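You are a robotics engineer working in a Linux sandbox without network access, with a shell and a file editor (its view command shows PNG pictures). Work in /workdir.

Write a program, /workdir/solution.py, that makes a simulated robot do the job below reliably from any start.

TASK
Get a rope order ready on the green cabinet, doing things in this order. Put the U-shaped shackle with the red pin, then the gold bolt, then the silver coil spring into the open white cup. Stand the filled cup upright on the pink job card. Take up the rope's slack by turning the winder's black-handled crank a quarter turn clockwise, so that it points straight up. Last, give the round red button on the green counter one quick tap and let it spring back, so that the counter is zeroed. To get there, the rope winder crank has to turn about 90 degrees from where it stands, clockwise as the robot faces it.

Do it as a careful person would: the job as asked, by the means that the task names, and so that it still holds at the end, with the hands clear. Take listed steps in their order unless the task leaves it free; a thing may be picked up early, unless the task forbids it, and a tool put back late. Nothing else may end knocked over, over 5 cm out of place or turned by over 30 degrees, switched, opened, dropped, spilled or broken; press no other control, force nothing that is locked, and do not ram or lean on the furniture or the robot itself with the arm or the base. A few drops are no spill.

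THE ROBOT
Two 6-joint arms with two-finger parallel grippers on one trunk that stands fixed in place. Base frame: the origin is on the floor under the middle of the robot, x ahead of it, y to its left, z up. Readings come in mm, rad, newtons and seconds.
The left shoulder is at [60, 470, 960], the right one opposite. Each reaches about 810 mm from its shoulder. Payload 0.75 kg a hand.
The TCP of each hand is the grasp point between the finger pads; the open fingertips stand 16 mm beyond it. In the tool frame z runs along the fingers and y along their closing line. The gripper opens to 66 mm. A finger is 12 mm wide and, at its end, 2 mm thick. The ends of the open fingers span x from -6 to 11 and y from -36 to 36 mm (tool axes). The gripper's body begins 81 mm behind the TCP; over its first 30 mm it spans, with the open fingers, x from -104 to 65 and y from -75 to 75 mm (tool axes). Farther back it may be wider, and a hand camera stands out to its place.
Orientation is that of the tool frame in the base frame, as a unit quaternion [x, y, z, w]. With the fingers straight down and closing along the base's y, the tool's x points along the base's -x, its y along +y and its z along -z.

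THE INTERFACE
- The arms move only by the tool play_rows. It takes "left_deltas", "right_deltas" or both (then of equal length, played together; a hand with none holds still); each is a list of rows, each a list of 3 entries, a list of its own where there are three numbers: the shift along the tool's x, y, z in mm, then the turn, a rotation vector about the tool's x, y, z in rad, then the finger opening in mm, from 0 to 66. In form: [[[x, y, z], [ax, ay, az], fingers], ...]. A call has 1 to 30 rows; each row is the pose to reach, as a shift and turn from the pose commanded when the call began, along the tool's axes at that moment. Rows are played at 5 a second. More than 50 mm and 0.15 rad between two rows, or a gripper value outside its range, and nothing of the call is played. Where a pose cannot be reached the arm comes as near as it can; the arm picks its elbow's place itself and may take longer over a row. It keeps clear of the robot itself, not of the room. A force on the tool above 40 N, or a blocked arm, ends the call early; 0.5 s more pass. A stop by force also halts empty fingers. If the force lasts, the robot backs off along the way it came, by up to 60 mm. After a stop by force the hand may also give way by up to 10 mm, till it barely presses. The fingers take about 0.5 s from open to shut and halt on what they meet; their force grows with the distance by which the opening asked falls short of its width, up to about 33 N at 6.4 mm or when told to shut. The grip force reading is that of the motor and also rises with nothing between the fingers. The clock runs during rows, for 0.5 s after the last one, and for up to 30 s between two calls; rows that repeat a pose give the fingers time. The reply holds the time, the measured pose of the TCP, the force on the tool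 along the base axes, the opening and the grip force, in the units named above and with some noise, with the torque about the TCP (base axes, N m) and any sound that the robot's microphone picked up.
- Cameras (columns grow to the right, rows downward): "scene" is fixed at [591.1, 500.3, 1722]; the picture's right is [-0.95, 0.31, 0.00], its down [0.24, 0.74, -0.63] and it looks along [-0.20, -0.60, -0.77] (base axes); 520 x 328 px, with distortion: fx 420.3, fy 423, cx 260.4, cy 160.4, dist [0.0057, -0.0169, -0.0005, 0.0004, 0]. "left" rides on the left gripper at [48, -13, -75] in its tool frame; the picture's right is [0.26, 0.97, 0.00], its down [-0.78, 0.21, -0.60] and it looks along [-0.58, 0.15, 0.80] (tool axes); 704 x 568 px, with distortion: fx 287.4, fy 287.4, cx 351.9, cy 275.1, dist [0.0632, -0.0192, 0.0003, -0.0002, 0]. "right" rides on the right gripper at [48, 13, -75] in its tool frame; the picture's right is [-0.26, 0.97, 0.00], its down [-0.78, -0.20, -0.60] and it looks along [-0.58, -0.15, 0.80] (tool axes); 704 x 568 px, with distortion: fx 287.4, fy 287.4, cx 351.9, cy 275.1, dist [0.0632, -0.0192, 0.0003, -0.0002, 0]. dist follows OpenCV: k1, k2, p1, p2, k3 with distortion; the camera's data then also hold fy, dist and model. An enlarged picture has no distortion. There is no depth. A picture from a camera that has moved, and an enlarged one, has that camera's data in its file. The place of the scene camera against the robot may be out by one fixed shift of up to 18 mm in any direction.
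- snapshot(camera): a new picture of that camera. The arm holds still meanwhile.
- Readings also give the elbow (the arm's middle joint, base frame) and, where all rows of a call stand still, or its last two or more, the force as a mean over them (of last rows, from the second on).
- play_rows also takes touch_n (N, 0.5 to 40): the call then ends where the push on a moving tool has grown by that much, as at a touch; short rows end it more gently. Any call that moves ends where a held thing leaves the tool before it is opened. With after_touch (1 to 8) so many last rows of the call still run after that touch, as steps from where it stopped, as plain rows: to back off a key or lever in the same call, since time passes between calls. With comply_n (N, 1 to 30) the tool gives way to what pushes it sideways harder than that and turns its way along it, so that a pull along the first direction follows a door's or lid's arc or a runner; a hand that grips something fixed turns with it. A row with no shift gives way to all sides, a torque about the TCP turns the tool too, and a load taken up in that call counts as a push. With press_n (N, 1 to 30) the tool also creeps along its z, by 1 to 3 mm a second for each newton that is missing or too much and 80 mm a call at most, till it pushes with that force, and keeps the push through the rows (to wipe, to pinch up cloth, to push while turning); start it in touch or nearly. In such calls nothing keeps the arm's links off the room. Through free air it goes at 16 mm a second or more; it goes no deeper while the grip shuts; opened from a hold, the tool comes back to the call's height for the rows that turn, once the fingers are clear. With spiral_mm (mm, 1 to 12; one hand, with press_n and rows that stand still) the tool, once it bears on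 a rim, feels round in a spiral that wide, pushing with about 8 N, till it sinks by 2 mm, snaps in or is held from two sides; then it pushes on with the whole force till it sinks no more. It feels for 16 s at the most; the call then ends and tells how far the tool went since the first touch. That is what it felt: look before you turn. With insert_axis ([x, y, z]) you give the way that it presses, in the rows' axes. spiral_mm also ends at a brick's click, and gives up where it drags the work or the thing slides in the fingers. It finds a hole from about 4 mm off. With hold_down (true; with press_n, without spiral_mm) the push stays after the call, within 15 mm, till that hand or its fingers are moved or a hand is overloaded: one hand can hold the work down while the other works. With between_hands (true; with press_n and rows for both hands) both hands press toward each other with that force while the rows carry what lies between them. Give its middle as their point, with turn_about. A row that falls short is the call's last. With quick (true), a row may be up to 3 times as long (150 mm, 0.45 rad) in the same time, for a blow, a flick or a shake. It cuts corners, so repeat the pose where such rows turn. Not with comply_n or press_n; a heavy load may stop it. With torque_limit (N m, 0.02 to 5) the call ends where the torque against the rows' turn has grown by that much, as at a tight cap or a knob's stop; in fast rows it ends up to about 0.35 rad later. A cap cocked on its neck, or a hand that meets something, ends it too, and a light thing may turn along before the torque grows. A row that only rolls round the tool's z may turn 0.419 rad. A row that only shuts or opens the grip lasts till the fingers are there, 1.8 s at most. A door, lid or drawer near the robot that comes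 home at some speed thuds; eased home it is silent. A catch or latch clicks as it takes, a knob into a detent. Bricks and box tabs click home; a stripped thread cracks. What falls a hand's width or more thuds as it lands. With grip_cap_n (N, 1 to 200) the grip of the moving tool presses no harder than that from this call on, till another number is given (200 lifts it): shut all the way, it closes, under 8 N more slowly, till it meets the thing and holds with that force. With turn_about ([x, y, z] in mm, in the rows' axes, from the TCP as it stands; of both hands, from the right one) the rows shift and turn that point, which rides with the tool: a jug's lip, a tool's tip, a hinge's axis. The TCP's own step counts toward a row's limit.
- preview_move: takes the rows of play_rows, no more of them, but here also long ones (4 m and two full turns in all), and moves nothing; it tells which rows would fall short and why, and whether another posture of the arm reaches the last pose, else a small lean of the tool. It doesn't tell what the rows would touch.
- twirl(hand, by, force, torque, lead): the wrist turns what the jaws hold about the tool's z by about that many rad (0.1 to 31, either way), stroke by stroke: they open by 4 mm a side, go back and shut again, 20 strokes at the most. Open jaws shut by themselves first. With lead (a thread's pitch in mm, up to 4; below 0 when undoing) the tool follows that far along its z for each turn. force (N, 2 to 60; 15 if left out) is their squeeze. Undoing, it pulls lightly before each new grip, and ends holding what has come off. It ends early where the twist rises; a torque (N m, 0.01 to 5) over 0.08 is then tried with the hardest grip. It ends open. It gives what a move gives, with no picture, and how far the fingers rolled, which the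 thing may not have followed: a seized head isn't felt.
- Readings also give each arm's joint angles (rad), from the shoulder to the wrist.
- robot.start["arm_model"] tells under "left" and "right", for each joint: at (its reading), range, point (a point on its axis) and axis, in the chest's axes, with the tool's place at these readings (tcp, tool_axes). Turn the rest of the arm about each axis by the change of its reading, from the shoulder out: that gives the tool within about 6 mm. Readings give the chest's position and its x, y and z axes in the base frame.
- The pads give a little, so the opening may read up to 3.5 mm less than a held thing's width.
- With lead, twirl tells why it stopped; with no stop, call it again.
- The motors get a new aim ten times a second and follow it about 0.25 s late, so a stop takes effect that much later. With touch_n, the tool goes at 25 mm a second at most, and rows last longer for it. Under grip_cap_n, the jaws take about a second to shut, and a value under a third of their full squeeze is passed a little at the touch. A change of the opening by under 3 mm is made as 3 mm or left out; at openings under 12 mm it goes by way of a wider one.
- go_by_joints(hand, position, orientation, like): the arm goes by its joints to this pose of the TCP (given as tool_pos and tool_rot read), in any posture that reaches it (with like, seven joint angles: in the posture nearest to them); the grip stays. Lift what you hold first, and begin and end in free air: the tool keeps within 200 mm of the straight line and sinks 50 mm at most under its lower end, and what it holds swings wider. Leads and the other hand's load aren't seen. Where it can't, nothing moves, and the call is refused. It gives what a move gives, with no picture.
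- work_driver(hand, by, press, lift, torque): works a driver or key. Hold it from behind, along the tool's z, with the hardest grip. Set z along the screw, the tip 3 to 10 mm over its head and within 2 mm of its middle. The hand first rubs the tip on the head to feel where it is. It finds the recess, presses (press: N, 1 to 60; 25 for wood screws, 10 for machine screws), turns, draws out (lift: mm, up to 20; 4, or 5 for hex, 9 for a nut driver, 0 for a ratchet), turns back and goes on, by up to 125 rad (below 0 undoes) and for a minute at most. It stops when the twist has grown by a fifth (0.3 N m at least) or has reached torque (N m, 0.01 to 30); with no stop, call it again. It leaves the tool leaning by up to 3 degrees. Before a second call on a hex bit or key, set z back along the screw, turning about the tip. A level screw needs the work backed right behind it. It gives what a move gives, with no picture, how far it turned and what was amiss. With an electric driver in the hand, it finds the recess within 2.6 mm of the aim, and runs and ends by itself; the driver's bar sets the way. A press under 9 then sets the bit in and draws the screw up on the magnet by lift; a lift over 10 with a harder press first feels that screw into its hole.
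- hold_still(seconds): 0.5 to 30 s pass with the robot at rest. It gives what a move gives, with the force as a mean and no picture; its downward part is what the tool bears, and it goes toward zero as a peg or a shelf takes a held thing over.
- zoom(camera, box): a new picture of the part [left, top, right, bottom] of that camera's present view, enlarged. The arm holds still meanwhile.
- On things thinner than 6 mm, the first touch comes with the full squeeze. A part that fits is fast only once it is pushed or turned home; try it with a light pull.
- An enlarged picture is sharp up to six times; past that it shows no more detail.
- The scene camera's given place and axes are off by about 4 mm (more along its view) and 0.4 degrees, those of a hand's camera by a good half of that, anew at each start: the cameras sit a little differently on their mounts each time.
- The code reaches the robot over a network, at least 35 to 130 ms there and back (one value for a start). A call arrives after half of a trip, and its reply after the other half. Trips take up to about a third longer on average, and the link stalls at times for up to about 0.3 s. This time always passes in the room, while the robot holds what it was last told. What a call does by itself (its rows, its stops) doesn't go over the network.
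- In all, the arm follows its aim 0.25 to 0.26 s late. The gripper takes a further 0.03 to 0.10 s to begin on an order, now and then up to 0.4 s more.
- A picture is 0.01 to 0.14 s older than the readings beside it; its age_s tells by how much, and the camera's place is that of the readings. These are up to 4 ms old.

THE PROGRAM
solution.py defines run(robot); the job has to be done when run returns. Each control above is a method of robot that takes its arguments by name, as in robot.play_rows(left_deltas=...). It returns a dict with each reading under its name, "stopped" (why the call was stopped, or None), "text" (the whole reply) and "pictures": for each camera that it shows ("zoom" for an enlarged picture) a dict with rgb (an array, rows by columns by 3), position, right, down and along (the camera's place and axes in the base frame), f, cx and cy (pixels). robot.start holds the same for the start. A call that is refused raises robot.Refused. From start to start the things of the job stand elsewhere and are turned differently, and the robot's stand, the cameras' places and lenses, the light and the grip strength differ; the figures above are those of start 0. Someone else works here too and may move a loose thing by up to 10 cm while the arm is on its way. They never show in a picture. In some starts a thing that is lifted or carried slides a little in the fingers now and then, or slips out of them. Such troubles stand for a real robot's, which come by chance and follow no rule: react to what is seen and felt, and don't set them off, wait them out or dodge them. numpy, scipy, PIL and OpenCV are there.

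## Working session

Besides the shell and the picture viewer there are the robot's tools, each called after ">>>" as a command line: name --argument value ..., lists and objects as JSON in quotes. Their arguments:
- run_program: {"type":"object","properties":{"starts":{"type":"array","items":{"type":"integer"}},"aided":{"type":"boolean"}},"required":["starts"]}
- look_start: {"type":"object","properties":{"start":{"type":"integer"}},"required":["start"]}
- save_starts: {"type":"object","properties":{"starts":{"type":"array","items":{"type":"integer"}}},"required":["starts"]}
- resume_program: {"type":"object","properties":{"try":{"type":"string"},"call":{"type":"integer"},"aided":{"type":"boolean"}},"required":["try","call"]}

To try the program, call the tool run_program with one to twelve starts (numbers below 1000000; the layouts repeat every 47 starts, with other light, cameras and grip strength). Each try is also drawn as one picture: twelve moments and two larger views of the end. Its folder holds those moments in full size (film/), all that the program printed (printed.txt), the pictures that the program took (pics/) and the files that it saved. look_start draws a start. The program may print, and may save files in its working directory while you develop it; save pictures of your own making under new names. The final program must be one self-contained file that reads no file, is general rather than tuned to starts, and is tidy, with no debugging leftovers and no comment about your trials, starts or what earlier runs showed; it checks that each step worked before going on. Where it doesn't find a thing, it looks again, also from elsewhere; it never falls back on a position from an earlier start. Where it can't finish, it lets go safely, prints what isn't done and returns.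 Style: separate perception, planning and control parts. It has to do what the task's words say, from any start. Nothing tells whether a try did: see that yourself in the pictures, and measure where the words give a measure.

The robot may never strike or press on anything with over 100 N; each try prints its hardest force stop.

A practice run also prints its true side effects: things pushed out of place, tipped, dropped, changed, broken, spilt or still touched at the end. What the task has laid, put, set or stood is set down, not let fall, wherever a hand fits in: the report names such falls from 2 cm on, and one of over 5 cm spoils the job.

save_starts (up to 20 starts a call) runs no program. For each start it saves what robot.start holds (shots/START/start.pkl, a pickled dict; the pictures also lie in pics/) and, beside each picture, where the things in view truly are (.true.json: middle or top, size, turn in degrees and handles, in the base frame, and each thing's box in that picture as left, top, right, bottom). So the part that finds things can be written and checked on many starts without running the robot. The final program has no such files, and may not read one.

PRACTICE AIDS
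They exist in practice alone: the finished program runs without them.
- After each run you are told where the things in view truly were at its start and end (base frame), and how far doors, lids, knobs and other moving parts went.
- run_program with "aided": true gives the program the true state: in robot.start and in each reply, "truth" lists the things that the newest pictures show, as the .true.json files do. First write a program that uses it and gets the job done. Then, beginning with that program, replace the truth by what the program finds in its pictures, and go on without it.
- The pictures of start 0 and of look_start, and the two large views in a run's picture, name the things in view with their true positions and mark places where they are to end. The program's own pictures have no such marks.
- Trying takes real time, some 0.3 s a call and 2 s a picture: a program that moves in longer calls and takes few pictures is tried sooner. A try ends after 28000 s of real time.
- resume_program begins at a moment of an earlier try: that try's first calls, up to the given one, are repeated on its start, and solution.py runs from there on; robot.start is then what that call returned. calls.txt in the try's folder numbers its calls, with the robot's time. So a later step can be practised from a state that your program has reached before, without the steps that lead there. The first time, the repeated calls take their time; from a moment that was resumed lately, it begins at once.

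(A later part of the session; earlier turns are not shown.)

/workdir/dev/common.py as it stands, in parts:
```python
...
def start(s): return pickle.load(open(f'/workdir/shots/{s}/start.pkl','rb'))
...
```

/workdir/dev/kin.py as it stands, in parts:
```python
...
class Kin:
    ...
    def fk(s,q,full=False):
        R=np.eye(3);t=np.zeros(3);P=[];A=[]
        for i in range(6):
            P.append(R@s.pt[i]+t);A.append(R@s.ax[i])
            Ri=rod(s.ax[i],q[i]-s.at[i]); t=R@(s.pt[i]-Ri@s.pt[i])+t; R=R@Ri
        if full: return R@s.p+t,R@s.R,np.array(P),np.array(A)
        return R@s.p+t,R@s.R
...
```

```bash
cd /workdir; ls; ls dev runs; wc -l dev/*; cat dev/kin.py; cat dev/base.py; cat dev/common.py
```

```text
dev
pics
runs
shots
solution.py
start0
view
dev:
ba.py
ba_0.pkl
ba_3.pkl
ba_3.txt
ba_6.pkl
ba_6.txt
base.py
common.py
fing.py
fitm.py
hough.py
kin.py
lag.py
lag2.py
manh.py
ortho.py
reach.py
shape.py
sheet.py
st_err.py
summ.py
x_collect.py
x_shape.py

runs:
004_start0
005_start0
005_start3
005_start6
006_start0
    81 dev/ba.py
  1250 dev/ba_0.pkl
  1245 dev/ba_3.pkl
    46 dev/ba_3.txt
  1225 dev/ba_6.pkl
    45 dev/ba_6.txt
    39 dev/base.py
    20 dev/common.py
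    27 dev/fing.py
    19 dev/fitm.py
    36 dev/hough.py
    30 dev/kin.py
    17 dev/lag.py
    18 dev/lag2.py
    76 dev/manh.py
    21 dev/ortho.py
    13 dev/reach.py
    21 dev/shape.py
    15 dev/sheet.py
    11 dev/st_err.py
    23 dev/summ.py
    20 dev/x_collect.py
    20 dev/x_shape.py
  4318 total
import numpy as np
from scipy.spatial.transform import Rotation as Rot
J=[0,1,3,4,5,6]
def rod(a,t):
    K=np.array([[0,-a[2],a[1]],[a[2],0,-a[0]],[-a[1],a[0],0]])
    return np.eye(3)+np.sin(t)*K+(1-np.cos(t))*K@K
class Kin:
    def __init__(s,m,chest):
        s.at=np.array(m['at'])[J]; s.rng=np.array(m['range'])[J]
        s.pt=np.array(m['point'])[J]+chest; s.ax=np.array(m['axis'])[J]; s.ax/=np.linalg.norm(s.ax,axis=1)[:,None]
        s.p=np.array(m['tcp'])+chest; s.R=Rot.from_matrix(np.array(m['tool_axes']).T).as_matrix()
    def fk(s,q,full=False):
        R=np.eye(3);t=np.zeros(3);P=[];A=[]
        for i in range(6):
            P.append(R@s.pt[i]+t);A.append(R@s.ax[i])
            Ri=rod(s.ax[i],q[i]-s.at[i]); t=R@(s.pt[i]-Ri@s.pt[i])+t; R=R@Ri
        if full: return R@s.p+t,R@s.R,np.array(P),np.array(A)
        return R@s.p+t,R@s.R
    def jac(s,q):
        p,R,P,A=s.fk(q,True)
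        return np.vstack([np.cross(A,p-P).T,A.T])
    def ik(s,p,R,q):
        q=np.array(q,float)
        for _ in range(100):
            p1,R1=s.fk(q); e=np.r_[p-p1,200*Rot.from_matrix(R@R1.T).as_rotvec()]
            if np.linalg.norm(e)<0.05: break
            Jm=s.jac(q);Jm[3:]*=200
            d=np.linalg.solve(Jm.T@Jm+25*np.eye(6),Jm.T@e); d*=min(1,0.3/np.abs(d).max())
            q=np.clip(q+d,s.rng[:,0],s.rng[:,1])
        return q,np.linalg.norm(e)
import pickle
class Ctl:
    def __init__(s,robot):
        s.r=robot; st=robot.start; s.last=st; s.LOG=[]
        s.cmd={h:(np.array(st[h+'_tool_pos']),Rot.from_quat(st[h+'_tool_rot']).as_matrix()) for h in ('left','right')}
        s.kin={h:Kin(st['arm_model'][h],np.array(st['chest position'])) for h in ('left','right')}
        s.g={'left':66,'right':66}
    def q(s,h): return np.array(s.last[h+'_joint angles'])[J]
    def log(s,tag,r,**k):
        r={a:b for a,b in r.items()}
        if 'time' in r: s.last=r
        s.LOG.append((tag,r,k))
        return r
    def ok(s,h,p,R):
        p0,R0=s.cmd[h]; q=s.q(h); w=Rot.from_matrix(R0.T@R).as_rotvec()
        for t in np.linspace(0.1,1,10):
            q,e=s.kin[h].ik(p0+t*(np.array(p)-p0),R0@Rot.from_rotvec(t*w).as_matrix(),q)
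            if e>1 or q[2]<0.45 or abs(q[4])<0.25: return False
        return True
    def move(s,h,p,R=None,g=None,step=35,hold=1,**kw):
        p0,R0=s.cmd[h]; R=R0 if R is None else R
        if g is not None: s.g[h]=g
        d=R0.T@(np.array(p)-p0); w=Rot.from_matrix(R0.T@R).as_rotvec()
        n=int(max(1,np.ceil(np.linalg.norm(d)/step),np.ceil(np.linalg.norm(w)/0.13)))
        rows=[[list(d*i/n),list(w*i/n),s.g[h]] for i in list(range(1,n+1))+[n]*hold]
        r=s.r.play_rows(**{h+'_deltas':rows},**kw)
        s.cmd[h]=(np.array(p,float),R)
        if r['stopped']: print('STOP',r['text'])
        return s.log('move',r,h=h,p=np.array(p,float),R=R)
    def snap(s,c):
        r=s.r.snapshot(camera=c); s.log('snap',r,h=c,last={a:b for a,b in s.last.items() if a not in('pictures','truth')}); return r
    def save(s):
        for t,r,k in s.LOG:
            for c,p in r.get('pictures',{}).items(): p.pop('rgb',None)
        pickle.dump(s.LOG,open('log.pkl','wb'))
def ori(az,tilt,roll):
    """tool z tilted from straight down toward azimuth az; roll 0 = camera on the near side"""
    D=np.diag([-1.,1,-1])
    return Rot.from_euler('z',az,degrees=True).as_matrix()@Rot.from_euler('y',-tilt,degrees=True).as_matrix()@Rot.from_euler('z',roll,degrees=True).as_matrix()@D
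import json,pickle,numpy as np,cv2
from scipy.spatial.transform import Rotation as Rot
def truth(s):
    T={}
    for c in ['scene','left','right']:
        for t in json.load(open(f'/workdir/shots/{s}/pics/000_{c}.true.json'))['things']:
            T.setdefault(t['name'],t)
    return T
def start(s): return pickle.load(open(f'/workdir/shots/{s}/start.pkl','rb'))
def KD(p):
    K=np.array([[p['f'],0,p['cx']],[0,p.get('fy',p['f']),p['cy']],[0,0,1.]])
    return K,np.array(p.get('dist',np.zeros(5)),float)
def camR(p):
    R=np.array([p['right'],p['down'],p['along']],float).T
    u,_,v=np.linalg.svd(R); return u@v
def proj(p,X,R=None,t=None):
    K,D=KD(p)
    R=camR(p) if R is None else R; t=np.array(p['position']) if t is None else t
    Xc=(np.atleast_2d(X)-t)@R
    return cv2.projectPoints(Xc.astype(float),np.zeros(3),np.zeros(3),K,D)[0][:,0]
```

```bash
cd /workdir; cat dev/manh.py; cat dev/sheet.py; cat dev/ortho.py; cat dev/fitm.py; cat shots/0/pics/000_scene.true.json | head -100; ls shots/0 shots/0/pics
```

```text
from common import *
from sheet import sheet
import glob,os
SEC=np.array([[16,-2,10,0,2],[-20,-15,17,3,17],[-40,-21,20,5,24],[-48,-23,28,6,25],[-58,-24,28,6,25],[-66,-20,20,6,25],[-78,-20,20,6,25]],float)
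def fmask(p,pos,R,g):
    m=np.zeros((568,704),np.uint8); Rc=camR(p)
    for s in (1,-1):
        for a,b in zip(SEC[:-1],SEC[1:]):
            P=np.array([[x,s*(g/2+y),c[0]] for c in (a,b) for x in c[1:3] for y in c[3:5]])
            X=(P@R.T+pos-p['position'])@Rc
            X[:,2]=np.maximum(X[:,2],2)
            uv=X[:,:2]/X[:,2:]*p['f']+[p['cx'],p['cy']]
            cv2.fillConvexPoly(m,cv2.convexHull(uv.astype(np.int32)),255)
    return cv2.dilate(m,np.ones((29,29),np.uint8))
def load(d):
    L=pickle.load(open(d+'/log.pkl','rb'))
    F=sorted(f for f in glob.glob(d+'/pics/*.png') if not os.path.basename(f).startswith('000'))
    Z=[(r,k) for t,r,k in L if t in('snap',)]
    out=[]
    for (r,k),f in zip(Z,F):
        h=k['h']; l=k['last']
        out.append(dict(f=f,h=h,p=r['pictures'][h],pos=np.array(l[h+'_tool_pos']),R=Rot.from_quat(l[h+'_tool_rot']).as_matrix(),g=l[h+'_grip_width'],q=np.array(l[h+'_joint angles'])[[0,1,3,4,5,6]],truth=r['truth'],last=l))
    return out
LSD=cv2.createLineSegmentDetector(cv2.LSD_REFINE_STD,0.8,0.6,1.0)
def undist(v):
    K,D=KD(v['p']); return cv2.undistort(cv2.imread(v['f']),K,D)
def segments(im,m):
    S=[]
    lab=cv2.cvtColor(im,cv2.COLOR_BGR2LAB)
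    pink=cv2.dilate(((lab[...,1]>148)&(lab[...,2]<135)&(lab[...,0]>110)).astype(np.uint8),np.ones((9,9),np.uint8))
    bad=(m>0)|(pink>0); bad[:14]=bad[-14:]=True; bad[:,:20]=bad[:,-20:]=True
    s=LSD.detect(lab[...,0])[0][:,0]
    for a in s:
        p,q=a[:2],a[2:]; n=np.linalg.norm(q-p)
        if n<18: continue
        t=np.linspace(0,1,int(n)); P=np.clip((p+t[:,None]*(q-p)).round().astype(int),0,[703,567])
        ok=~bad[P[:,1],P[:,0]]
        if ok.sum()<18 or ok.mean()<0.5: continue
        S.append(a)
    return np.array(S,float)
def manh(S,p,R0,prior=np.radians(4)):
    f=p['f'];A=np.c_[(S[:,:2]-[p['cx'],p['cy']])/f,np.ones(len(S))];B=np.c_[(S[:,2:]-[p['cx'],p['cy']])/f,np.ones(len(S))]
    L=np.linalg.norm(S[:,:2]-S[:,2:],axis=1)
    A/=np.linalg.norm(A,axis=1)[:,None];B/=np.linalg.norm(B,axis=1)[:,None]
    N=np.cross(A,B); N/=np.linalg.norm(N,axis=1)[:,None]
    M=(A+B)/np.linalg.norm(A+B,axis=1)[:,None]
    N=N@R0.T; M=M@R0.T
    sig=np.hypot(0.5/L,0.002)
    lever=np.sqrt(np.maximum(1-M**2,0.03))
    g=np.radians(np.arange(-9,9.1,1.0)); W=np.array(np.meshgrid(g,g,g)).reshape(3,-1).T
    # residual of n against axis k after turning by w: (n + w x n)_k
    sc=np.zeros(len(W))
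    for n,lv,s,l in zip(N,lever,sig,L):
        r=np.abs(n+np.cross(W,n))/lv
        sc+=np.sqrt(l)*np.exp(-0.5*(r.min(1)/np.hypot(s,0.012))**2)
    sc-=2*(W**2).sum(1)/prior**2
    E=Rot.from_rotvec(W[sc.argmax()])
    for soft in (0.012,0.008,0.004,0.002,0,0,0):
        n=E.apply(N); r=n/lever; k=np.abs(r).argmin(1); i=np.arange(len(n)); e=r[i,k]
        Jm=np.cross(n,np.eye(3)[k])/lever[i,k][:,None]
        s=np.hypot(sig,soft); w=1/s**2/(1+(e/(2*s))**2)**2
        H=Jm.T@(w[:,None]*Jm)+np.eye(3)/prior**2
        E=Rot.from_rotvec(-np.linalg.solve(H,Jm.T@(w*e)+E.as_rotvec()/prior**2))*E
    return E,H,np.where(np.abs(e)<3*sig,k,-1)
if __name__=='__main__':
    import sys
    np.set_printoptions(precision=2,suppress=True,linewidth=150)
    V=load(sys.argv[1]); out=[]
    for v in V:
        im=undist(v); S=segments(im,fmask(v['p'],v['pos'],v['R'],v['g']))
        E,H,k=manh(S,v['p'],camR(v['p']))
        w=E.as_rotvec()
        print(os.path.basename(v['f']),'base',np.degrees(w),'tool',np.degrees(v['R'].T@w),'sd',np.degrees(np.sqrt(np.diag(np.linalg.inv(H)))),(k>=0).sum(),len(k),v['q'])
        for s,kk in zip(S,k): cv2.line(im,tuple(s[:2].astype(int)),tuple(s[2:].astype(int)),[(0,0,255),(0,255,0),(255,0,0),(0,255,255)][kk],2)
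        out.append(im)
    sheet(out[:16]+out[-4:],'/workdir/view/a.png',5,400,[os.path.basename(v['f']) for v in V[:16]+V[-4:]])
import sys,cv2,numpy as np
def sheet(files,out,cols=4,w=500,labels=None):
    ims=[]
    for i,f in enumerate(files):
        im=cv2.imread(f) if isinstance(f,str) else f
        h=int(im.shape[0]*w/im.shape[1])
        im=cv2.resize(im,(w,h),interpolation=cv2.INTER_AREA if w<im.shape[1] else cv2.INTER_CUBIC)
        cv2.putText(im,labels[i] if labels else f,(4,16),0,0.5,(0,255,255),1)
        ims.append(im)
    H=max(i.shape[0] for i in ims)
    ims=[np.pad(i,((0,H-i.shape[0]),(0,0),(0,0))) for i in ims]
    while len(ims)%cols: ims.append(np.zeros_like(ims[0]))
    cv2.imwrite(out,np.vstack([np.hstack(ims[i:i+cols]) for i in range(0,len(ims),cols)]))
if __name__=='__main__':
    sheet(sys.argv[4:],sys.argv[1],int(sys.argv[2]),int(sys.argv[3]))
from manh import *
import sys
V,P=pickle.load(open('ba_0.pkl','rb')); pv=np.array([520,10,0.]); sh=np.array([-0.1,2.3,-1.3])
def ortho(X,views):
    st=[]
    for v in views:
        im=undist(v); m=fmask(v['p'],v['pos'],v['R'],v['g']); m[:14]=m[-14:]=255;m[:,:20]=m[:,-20:]=255
        Y=(X+pv-(v['ct']+sh))@v['Rt']; z=np.maximum(Y[...,2],1); u=(Y[...,0]/z*v['p']['f']+v['p']['cx']).astype(np.float32); w=(Y[...,1]/z*v['p']['f']+v['p']['cy']).astype(np.float32)
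        o=cv2.remap(im,u,w,cv2.INTER_LINEAR).astype(np.float16); b=cv2.remap(m,u,w,cv2.INTER_NEAREST,borderValue=255)>0; o[b|(Y[...,2]<20)]=np.nan; st.append(o)
    st=np.array(st); return np.concatenate([np.nan_to_num(np.nanmedian(c.astype(np.float32),0)) for c in np.array_split(st,8,1)]).astype(np.uint8)
def grid(o,A,B,s):
    for i,a in enumerate(A):
        if abs(a/50-round(a/50))<1e-6: cv2.line(o,(i,0),(i,o.shape[0]),(0,255,255),1); cv2.putText(o,'%d'%a,(i+2,12),0,0.4,(0,0,255),1)
    for i,b in enumerate(B):
        if abs(b/50-round(b/50))<1e-6: cv2.line(o,(0,i),(o.shape[1],i),(0,255,255),1); cv2.putText(o,'%d'%b,(0,i-2),0,0.4,(0,0,255),1)
    return o
V=[v for v in V if v['nobs']>30]
A=np.arange(400,-500,-0.625);B=np.arange(300,-250,-0.625); a,b=np.meshgrid(A,B)
o=ortho(np.dstack([b,a,0*a+880]),V[::2]); cv2.imwrite('../view/a.png',grid(o,A,B,2))
A=np.arange(400,-150,-0.625);B=np.arange(1350,850,-0.625); a,b=np.meshgrid(A,B)
cv2.imwrite('../view/b.png',np.hstack([grid(ortho(np.dstack([0*a+x,a,b]),[v for v in V if v['h']=='left']),A,B,2) for x in (-3,60)]))
from common import *
from kin import *
import sys
np.set_printoptions(precision=2,suppress=True,linewidth=170)
for s in (0,3,6):
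    V,P=pickle.load(open(f'ba_{s}.pkl','rb')); d=start(s)
    for h in ('right','left'):
        k=Kin(d['arm_model'][h],np.array([0,0,960.]))
        W=[v for v in V if v['h']==h and v['nobs']>25]
        A=[];b=[];Ap=[];bp=[]
        for v in W:
            E=v['Rt']@camR(v['p']).T; tcp=v['ct']+E@(v['pos']-v['p']['position'])
            Jm=k.jac(v['q']); A.append(np.c_[Jm[3:],v['R']]); b.append(Rot.from_matrix(E).as_rotvec()); bp.append(tcp-v['pos']); Ap.append(np.c_[Jm[:3],np.zeros((3,3))])
        A=np.vstack(A);b=np.hstack(b);Ap=np.vstack(Ap);bp=np.hstack(bp)
        pr=np.diag(1/np.radians([2]*6+[.3]*3))
        x=np.linalg.lstsq(np.vstack([A/np.radians(.2),pr]),np.r_[b/np.radians(.2),np.zeros(9)],rcond=None)[0]
        print(s,h,'rot err mean',np.degrees(b.reshape(-1,3).mean(0)),'sd',np.degrees(b.reshape(-1,3).std(0)),'\n   fit',np.degrees(x),'res',np.degrees((A@x-b).reshape(-1,3).std(0)),'\n   pos err mean',bp.reshape(-1,3).mean(0),'sd',bp.reshape(-1,3).std(0))
        x=np.linalg.lstsq(np.vstack([np.c_[A/np.radians(.2),np.zeros((len(A),6))],np.c_[Ap,np.tile(np.eye(3),(len(W),1)),np.vstack([v['R'] for v in W])],np.c_[pr,np.zeros((9,6))],np.c_[np.zeros((6,9)),np.eye(6)/3]]),np.r_[b/np.radians(.2),bp,np.zeros(15)],rcond=None)[0]
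        print('   joint fit',np.degrees(x[:9]),x[9:],'res',np.degrees((A@x[:9]-b).reshape(-1,3).std(0)),(np.c_[Ap,np.tile(np.eye(3),(len(W),1)),np.vstack([v['R'] for v in W])]@x-bp).reshape(-1,3).std(0))
{"time_s": 0.0, "things": [{"name": "shackle", "centre": [440.0, -313.0, 885.0], "size": [61.0, 52.0, 12.0], "yaw": -47.0, "tilt": 1, "foot_top_z": [879.0, 892.0], "box": [207, 120, 232, 139]}, {"name": "stain cup", "centre": [682.0, -168.0, 910.0], "size": [110.0, 105.0, 60.0], "yaw": 93.0, "tilt": 0, "foot_top_z": [880.0, 940.0], "box": [107, 160, 156, 210]}, {"name": "hex bolt", "centre": [448.0, -235.0, 891.0], "size": [63.0, 19.0, 22.0], "yaw": -24.0, "tilt": 0, "foot_top_z": [880.0, 902.0], "box": [210, 145, 235, 153]}, {"name": "coil spring", "centre": [498.0, -103.0, 889.0], "size": [56.0, 21.0, 21.0], "yaw": 3.0, "tilt": 22, "foot_top_z": [876.0, 903.0], "box": [207, 185, 229, 199]}, {"name": "index card", "centre": [595.0, -354.0, 881.0], "size": [127.0, 76.0, 2.0], "yaw": -91.0, "tilt": 0, "foot_top_z": [880.0, 882.0], "box": [143, 113, 178, 152]}, {"name": "rope winder crank", "centre": [584.0, 12.0, 1050.0], "handles": [[475.0, 80.0, 1050.0]], "moves": "turns", "axis": [1.0, 0.0, 0.0], "pivot": [520.0, 10.0, 1050.0], "now": 90.0, "shut_open": [0.0, 360.0], "box": [145, 170, 263, 227]}, {"name": "counter reset button", "centre": [511.0, 195.0, 935.0], "handles": [[505.0, 195.0, 935.0]], "moves": "slides", "axis": [1.0, 0.0, 0.0], "now": -0.0, "shut_open": [0.0, 6.0], "box": [246, 298, 252, 308]}, {"name": "rope reel", "centre": [630.0, 200.0, 1180.0], "moves": "turns", "axis": [1.0, 0.0, 0.0], "pivot": [630.0, 200.0, 1180.0], "now": 55.8, "shut_open": [0.0, 360.0], "box": [103, 187, 217, 330]}, {"name": "stock spares drawer", "centre": [462.0, -293.0, 778.0],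 "handles": [[304.0, -293.0, 794.0]], "moves": "slides", "axis": [-1.0, 0.0, 0.0], "now": 0.0, "shut_open": [0.0, 288.0], "box": [241, 103, 274, 164]}, {"name": "stock pliers drawer", "centre": [462.0, 193.0, 778.0], "handles": [[304.0, 193.0, 794.0]], "moves": "slides", "axis": [-1.0, 0.0, 0.0], "now": 0.0, "shut_open": [0.0, 288.0], "box": [303, 242, 349, 330]}, {"name": "screwdriver", "centre": [461.0, 44.0, 746.0], "size": [175.0, 24.0, 25.0], "yaw": 0.0, "tilt": 0, "foot_top_z": [734.0, 759.0]}, {"name": "carburetor", "centre": [417.0, -348.0, 763.0], "size": [71.0, 60.0, 58.0], "yaw": -84.0, "tilt": 0, "foot_top_z": [734.0, 792.0]}, {"name": "stock drivers drawer", "centre": [462.0, -50.0, 778.0], "handles": [[304.0, -50.0, 794.0]], "moves": "slides", "axis": [-1.0, 0.0, 0.0], "now": 0.0, "shut_open": [0.0, 288.0], "box": [268, 164, 306, 243]}, {"name": "screwdriver", "centre": [497.0, -101.0, 746.0], "size": [245.0, 24.0, 25.0], "yaw": 21.0, "tilt": 0, "foot_top_z": [734.0, 759.0]}]}shots/0:
pics
start.pkl

shots/0/pics:
000_left.json
000_left.png
000_left.true.json
000_right.json
000_right.png
000_right.true.json
000_scene.json
000_scene.png
000_scene.true.json
```

View /workdir/start0/pics/000_scene.png

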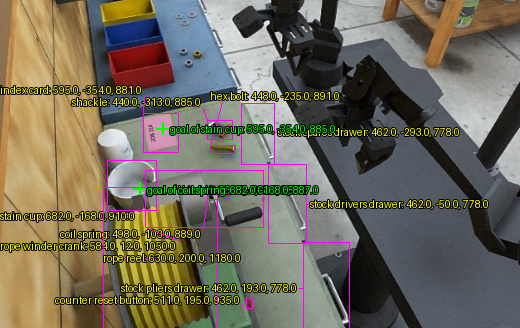

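```bash
cd /workdir; ls runs/005_start0 runs/005_start0/pics | head -60; cat dev/x_collect.py; python3 dev/sheet.py view/a.png 3 660 $(ls runs/005_start0/pics/*.png | sed -n '4p;7p;10p;14p;22p;26p;30p;34p;40p')
```

```text
runs/005_start0:
calls.txt
film
film.png
log.pkl
pics
printed.txt
solution.py

runs/005_start0/pics:
000_left.json
000_left.png
000_right.json
000_right.png
000_scene.json
000_scene.png
004_right.json
004_right.png
006_right.json
006_right.png
009_right.json
009_right.png
011_right.json
011_right.png
013_right.json
013_right.png
016_right.json
016_right.png
019_right.json
019_right.png
021_right.json
021_right.png
024_right.json
024_right.png
026_right.json
026_right.png
028_right.json
028_right.png
031_right.json
031_right.png
033_right.json
033_right.png
036_right.json
036_right.png
038_right.json
038_right.png
041_right.json
041_right.png
043_right.json
043_right.png
045_right.json
045_right.png
048_right.json
048_right.png
050_right.json
050_right.png
053_right.json
053_right.png
055_right.json
055_right.png
def run(robot):
    c=Ctl(robot); T={t['name']:t for t in robot.start['truth']}
    pv=np.array(T['rope winder crank']['pivot']); rng=np.random.default_rng(int(pv[0]+pv[1]+robot.start['left_tool_pos'][0]))
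    c.move('left',[280,400,1150],ori(0,0,0))
    n=0
    while n<26:
        p=np.array([pv[0]+rng.uniform(-170,10),pv[1]+rng.uniform(-370,-150),rng.uniform(990,1100)])
        az=np.degrees(np.arctan2(p[1]+470,p[0]-60))
        R=ori(az+rng.uniform(-20,20),rng.uniform(-5,40),rng.uniform(-100,70))
        if not c.ok('right',p,R): continue
        c.move('right',p,R); c.snap('right'); n+=1
    c.move('right',[280,-400,1150],ori(0,0,0))
    n=0
    while n<14:
        p=np.array([pv[0]+rng.uniform(-200,-150),pv[1]+rng.uniform(0,200),rng.uniform(980,1100)])
        az=np.degrees(np.arctan2(p[1]-470,p[0]-60))
        R=ori(az*rng.uniform(0,1),rng.uniform(0,60),rng.uniform(-40,40))
        if not c.ok('left',p,R): continue
        c.move('left',p,R); c.snap('left'); n+=1
    c.save()
```

View /workdir/view/a.png

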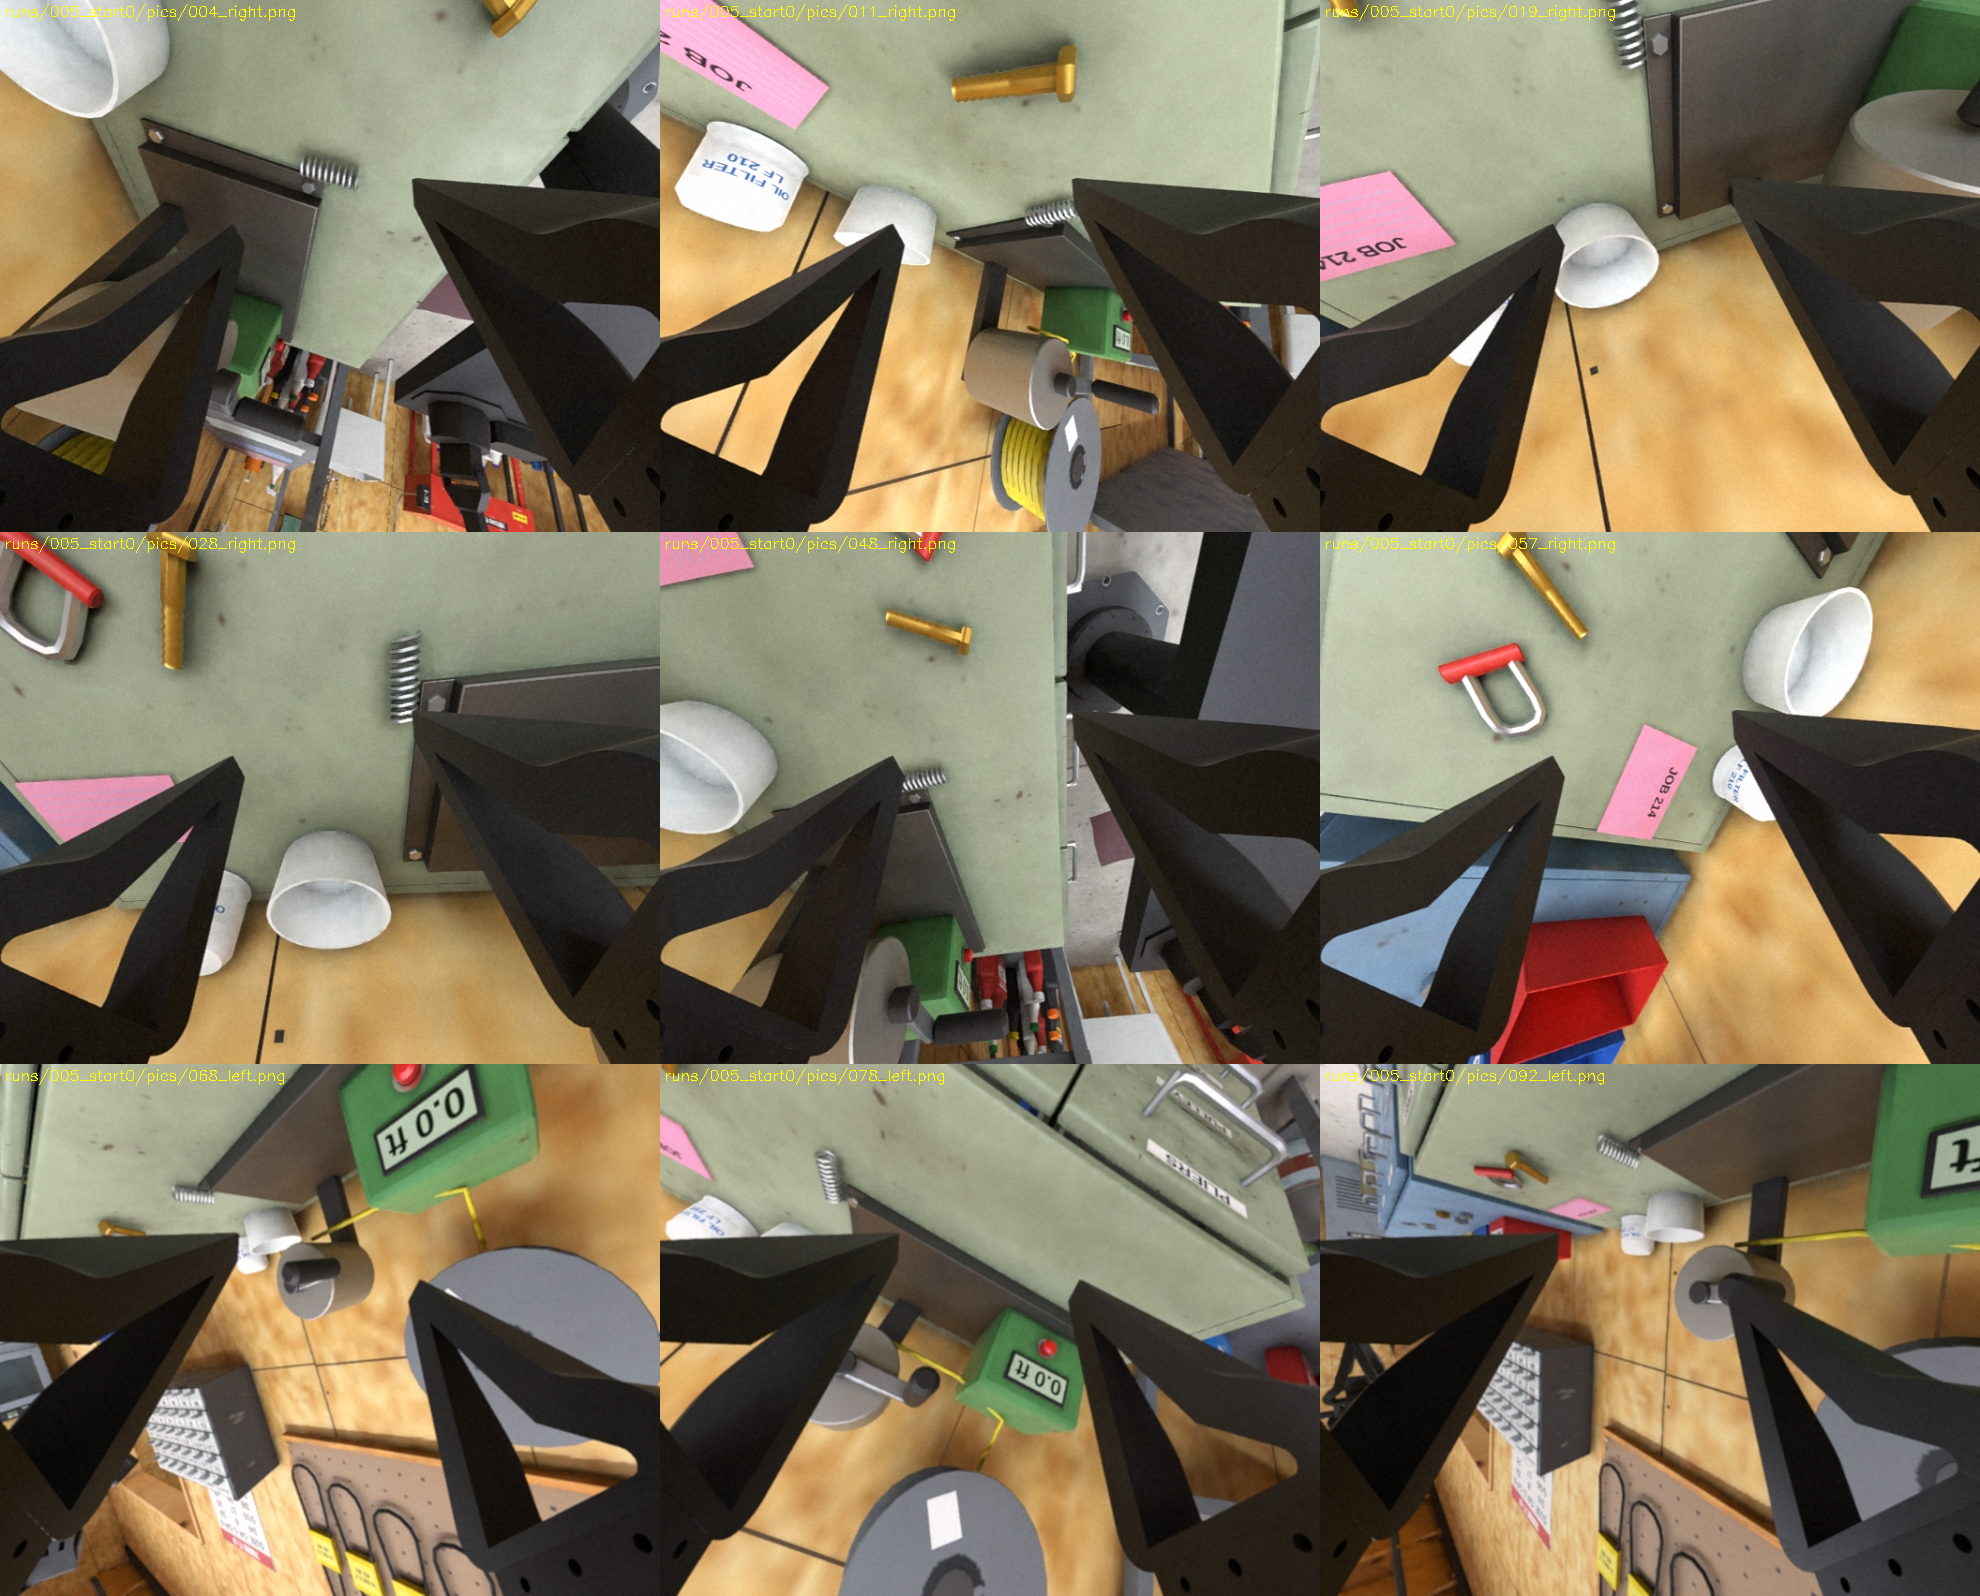

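```bash
cd /workdir/dev; cat > t1.py <<'E'
from common import *
from kin import *
np.set_printoptions(precision=3,suppress=True,linewidth=170)
for s in (0,7):
  d=start(s)
  for h in ('left','right'):
    k=Kin(d['arm_model'][h],np.array(d['chest position']))
    p,R,P,A=k.fk(np.zeros(6),True)
    print(s,h,p,'\n',R,'\n',np.c_[P,A])
print(d['arm_model']['left']); print(d.keys()); print({k:v for k,v in d['pictures']['left'].items() if k!='rgb'})
E
python3 t1.py; cat hough.py | head -40; cat lag2.py
```

```text
0 left [ 119.479  470.017 1759.616] 
 [[ 1.     0.001 -0.001]
 [-0.001  1.     0.   ]
 [ 0.001 -0.     1.   ]] 
 [[  59.9    470.     911.8      0.       0.      -1.   ]
 [  59.9    470.     959.9     -0.       1.       0.   ]
 [ 119.476  470.034 1259.901   -0.       1.      -0.   ]
 [ 119.47   470.012 1459.917   -0.      -0.      -1.   ]
 [ 119.51   470.002 1559.9     -0.       1.      -0.   ]
 [ 119.565  469.986 1664.608   -0.       0.      -1.   ]]
0 right [ 119.292 -469.985 1759.716] 
 [[ 1.    -0.001 -0.001]
 [ 0.001  1.     0.   ]
 [ 0.001 -0.     1.   ]] 
 [[  59.9   -470.     911.9      0.       0.       1.   ]
 [  59.9   -470.     959.9     -0.       1.       0.   ]
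 [ 119.453 -469.964 1259.884   -0.       1.       0.   ]
 [ 119.371 -470.039 1459.851   -0.       0.       1.   ]
 [ 119.354 -470.012 1559.907    0.       1.      -0.   ]
 [ 119.393 -469.989 1664.712   -0.       0.       1.   ]]
7 left [ 119.453  470.001 1759.91 ] 
 [[ 1.     0.001 -0.001]
 [-0.001  1.    -0.   ]
 [ 0.001  0.     1.   ]] 
 [[  60.     470.     912.1      0.       0.      -1.   ]
 [  60.     470.     960.1      0.       1.       0.   ]
 [ 119.531  469.994 1260.103    0.       1.      -0.   ]
 [ 119.582  470.054 1460.101   -0.      -0.      -1.   ]
 [ 119.503  470.047 1560.101   -0.       1.       0.   ]
 [ 119.492  470.048 1664.906    0.       0.      -1.   ]]
7 right [ 119.541 -469.966 1759.95 ] 
 [[ 1.    -0.001 -0.001]
 [ 0.001  1.    -0.   ]
 [ 0.001  0.     1.   ]] 
 [[  60.    -470.     912.       0.       0.       1.   ]
 [  60.    -470.     960.1      0.       1.       0.   ]
 [ 119.572 -469.965 1260.138    0.       1.       0.   ]
 [ 119.565 -469.95  1460.14    -0.      -0.       1.   ]
 [ 119.562 -469.943 1560.14     0.       1.       0.   ]
 [ 119.617 -470.002 1664.946   -0.       0.       1.   ]]
{'at': [0.85713, 0.02827, 0.0, 1.21231, 0.00227, 1.91044, 0.85521], 'range': [[-3.05433, 3.05433], [-1.81514, 1.22173], [0.0, 0.0], [0.03491, 3.10669], [-3.05433, 3.05433], [-1.8326, 2.19911], [-3.05433, 3.05433]], 'point': [[60.0, 470.0, -48.0], [60.0, 470.0, 0.0], [60.0, 470.0, 0.0], [104.5, 418.6, 298.2], [228.4, 275.6, 363.0], [290.3, 204.1, 395.5], [289.5, 204.7, 290.7]], 'axis': [[0.0, 0.0, -1.0], [0.756, 0.6546, 0.0], [0.0, 0.0, 0.0], [0.756, 0.6546, 0.0], [-0.6192, 0.7151, -0.3242], [0.7565, 0.654, -0.0021], [0.0077, -0.0057, 1.0]], 'slides': [False, False, False, False, False, False, False], 'tcp': [288.8, 205.2, 195.7], 'tool_axes': [[-1.0,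 0.0019, 0.007], [0.0019, 1.0, 0.0057], [-0.0069, 0.0057, -1.0]]}
dict_keys(['stopped', 'text', 'time', 'left_tool_pos', 'left_tool_rot', 'left_wrist_force', 'left_wrist_torque', 'left_grip_width', 'left_grip_force', 'left_joint angles', 'left_elbow', 'right_tool_pos', 'right_tool_rot', 'right_wrist_force', 'right_wrist_torque', 'right_grip_width', 'right_grip_force', 'right_joint angles', 'right_elbow', 'chest position', 'chest axes', 'pictures', 'arm_model'])
{'position': array([ 240.9,  193.3, 1231.8]), 'right': array([-0.254,  0.967,  0.007]), 'down': array([0.78 , 0.201, 0.592]), 'along': array([ 0.571,  0.156, -0.806]), 'f': 287.4, 'cx': 351.9, 'cy': 275.1, 'fy': 287.4, 'dist': array([ 0.063, -0.019,  0.   , -0.   ,  0.   ]), 'model': 'radial', 'age_s': 0.04}
from manh import *
np.set_printoptions(precision=1,suppress=True,linewidth=170)
SEG={0:[],1:[],2:[]}
for s,sh in ((0,[-0.1,2.3,-1.3]),(6,[1.45,2.05,-0.3])):
    V,P=pickle.load(open(f'ba_{s}.pkl','rb')); pv=np.array(truth(s)['rope winder crank']['pivot'])*[1,1,0]
    for n,v in enumerate(V):
        if v['nobs']<30: continue
        im=undist(v); S=segments(im,fmask(v['p'],v['pos'],v['R'],v['g'])); E,H,k=manh(S,v['p'],v['Rt'],np.radians(1)); p=v['p']; c=v['ct']+sh-pv
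        for a,kk in zip(S,k):
            if kk<0: continue
            r=np.c_[(a.reshape(2,2)-[p['cx'],p['cy']])/p['f'],[1,1]]@v['Rt'].T
            SEG[kk].append((c,r,np.linalg.norm(a[:2]-a[2:]),s*100+n))
lim={0:(-260,300),1:(-700,480),2:(820,1420)}
for k in range(3):
    o=[i for i in range(3) if i!=k]; A=np.arange(*lim[o[0]],1.);B=np.arange(*lim[o[1]],1.); G=np.dstack(np.meshgrid(A,B,indexing='ij')).astype(np.float32)
    S=SEG[k]; alive=np.ones(len(S),bool)
    C=np.array([s[0] for s in S]); Rr=np.array([s[1] for s in S]); Ln=np.array([s[2] for s in S]); U=Rr/np.linalg.norm(Rr,axis=2,keepdims=True); D=U.sum(1)[:,o]; D/=np.linalg.norm(D,axis=1)[:,None]
    # polarity from LSD direction
    pol=np.sign(np.cross(Rr[:,0],Rr[:,1])[:,o[0]]*-D[:,1]+np.cross(Rr[:,0],Rr[:,1])[:,o[1]]*D[:,0])
    def votes(i):
        m=np.zeros(G.shape[:2],np.float32); a=C[i,o]+60*D[i]-[A[0],B[0]]; b=a+900*D[i]
        cv2.line(m,(int(a[1]*16),int(a[0]*16)),(int(b[1]*16),int(b[0]*16)),float(np.sqrt(Ln[i])),2,8,4); return m
    for pl in (1,-1):
        idx=np.where(pol==pl)[0]; acc=np.zeros(G.shape[:2],np.float32)
        for i in idx: acc+=votes(i)
        for it in range(11):
            g=cv2.GaussianBlur(acc,(0,0),1); g=g-cv2.GaussianBlur(acc,(0,0),7); x=G[np.unravel_index(g.argmax(),g.shape)].astype(float)
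            for _ in range(3):
                N=np.c_[-D[:,1],D[:,0]]; e=((x-C[:,o])*N).sum(1); t=((x-C[:,o])*D).sum(1); inl=(np.abs(e)<2)&(t>50)&alive&(pol==pl)
                if inl.sum()<3: break
                W=N[inl]; x=x-np.linalg.solve(W.T@W+0.02*np.eye(2),W.T@e[inl])
            if inl.sum()<3: break
            ext=C[inl,k][:,None]+Rr[inl][:,:,k]*t[inl][:,None]/(Rr[inl][:,:,o]*D[inl][:,None]).sum(2)
            print('xyz'[k],pl,dict(zip(['xyz'[i] for i in o],x.round(1).tolist())),'n',inl.sum(),'len',int(Ln[inl].sum()),'sd',(0.8/np.sqrt(np.linalg.eigvalsh(W.T@W)[0])).round(1),'extent',np.percentile(ext,[3,97]))
            for i in np.where(inl)[0]: acc-=votes(i)
            alive&=~inl
from common import *
from kin import *
np.set_printoptions(precision=2,suppress=True,linewidth=170)
for s in (0,3,6):
    L=pickle.load(open(f'../runs/005_start{s}/log.pkl','rb')); d=start(s)
    for h in ('right','left'):
        k=Kin(d['arm_model'][h],np.array([0,0,960.])); pp=np.array(d[h+'_tool_pos']);Rp=Rot.from_quat(d[h+'_tool_rot']).as_matrix(); A=[];B=[];Tq=[]
        for t,r,kk in L:
            if t!='move' or kk['h']!=h: continue
            q=np.array(r[h+'_joint angles'])[J]; qc,e=k.ik(kk['p'],kk['R'],q)
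            w=Rot.from_matrix(Rp.T@kk['R']).as_rotvec(); qb,_=k.ik(pp+0.9*(kk['p']-pp),Rp@Rot.from_rotvec(0.9*w).as_matrix(),qc)
            A.append(qc-qb);B.append(qc-q); pp=kk['p'];Rp=kk['R']
            Jm=k.jac(q); Tq.append(Jm[:3].T@np.array(r[h+'_wrist_force'])/1000+Jm[3:].T@np.array(r[h+'_wrist_torque']))
        A=np.degrees(np.array(A));B=np.degrees(np.array(B));Tq=np.array(Tq)
        print(s,h)
        for j in range(6):
            c=np.polyfit(Tq[:,j],B[:,j],1); a=A[:,j]
            print('   j',j,'deg/Nm %.2f off %.2f res %.2f'%(*c,np.std(np.polyval(c,Tq[:,j])-B[:,j])),'tau fwd %.2f +- %.2f'%(Tq[a>0.5,j].mean(),Tq[a>.5,j].std()),'back %.2f +- %.2f'%(Tq[a<-.5,j].mean(),Tq[a<-.5,j].std()))
```

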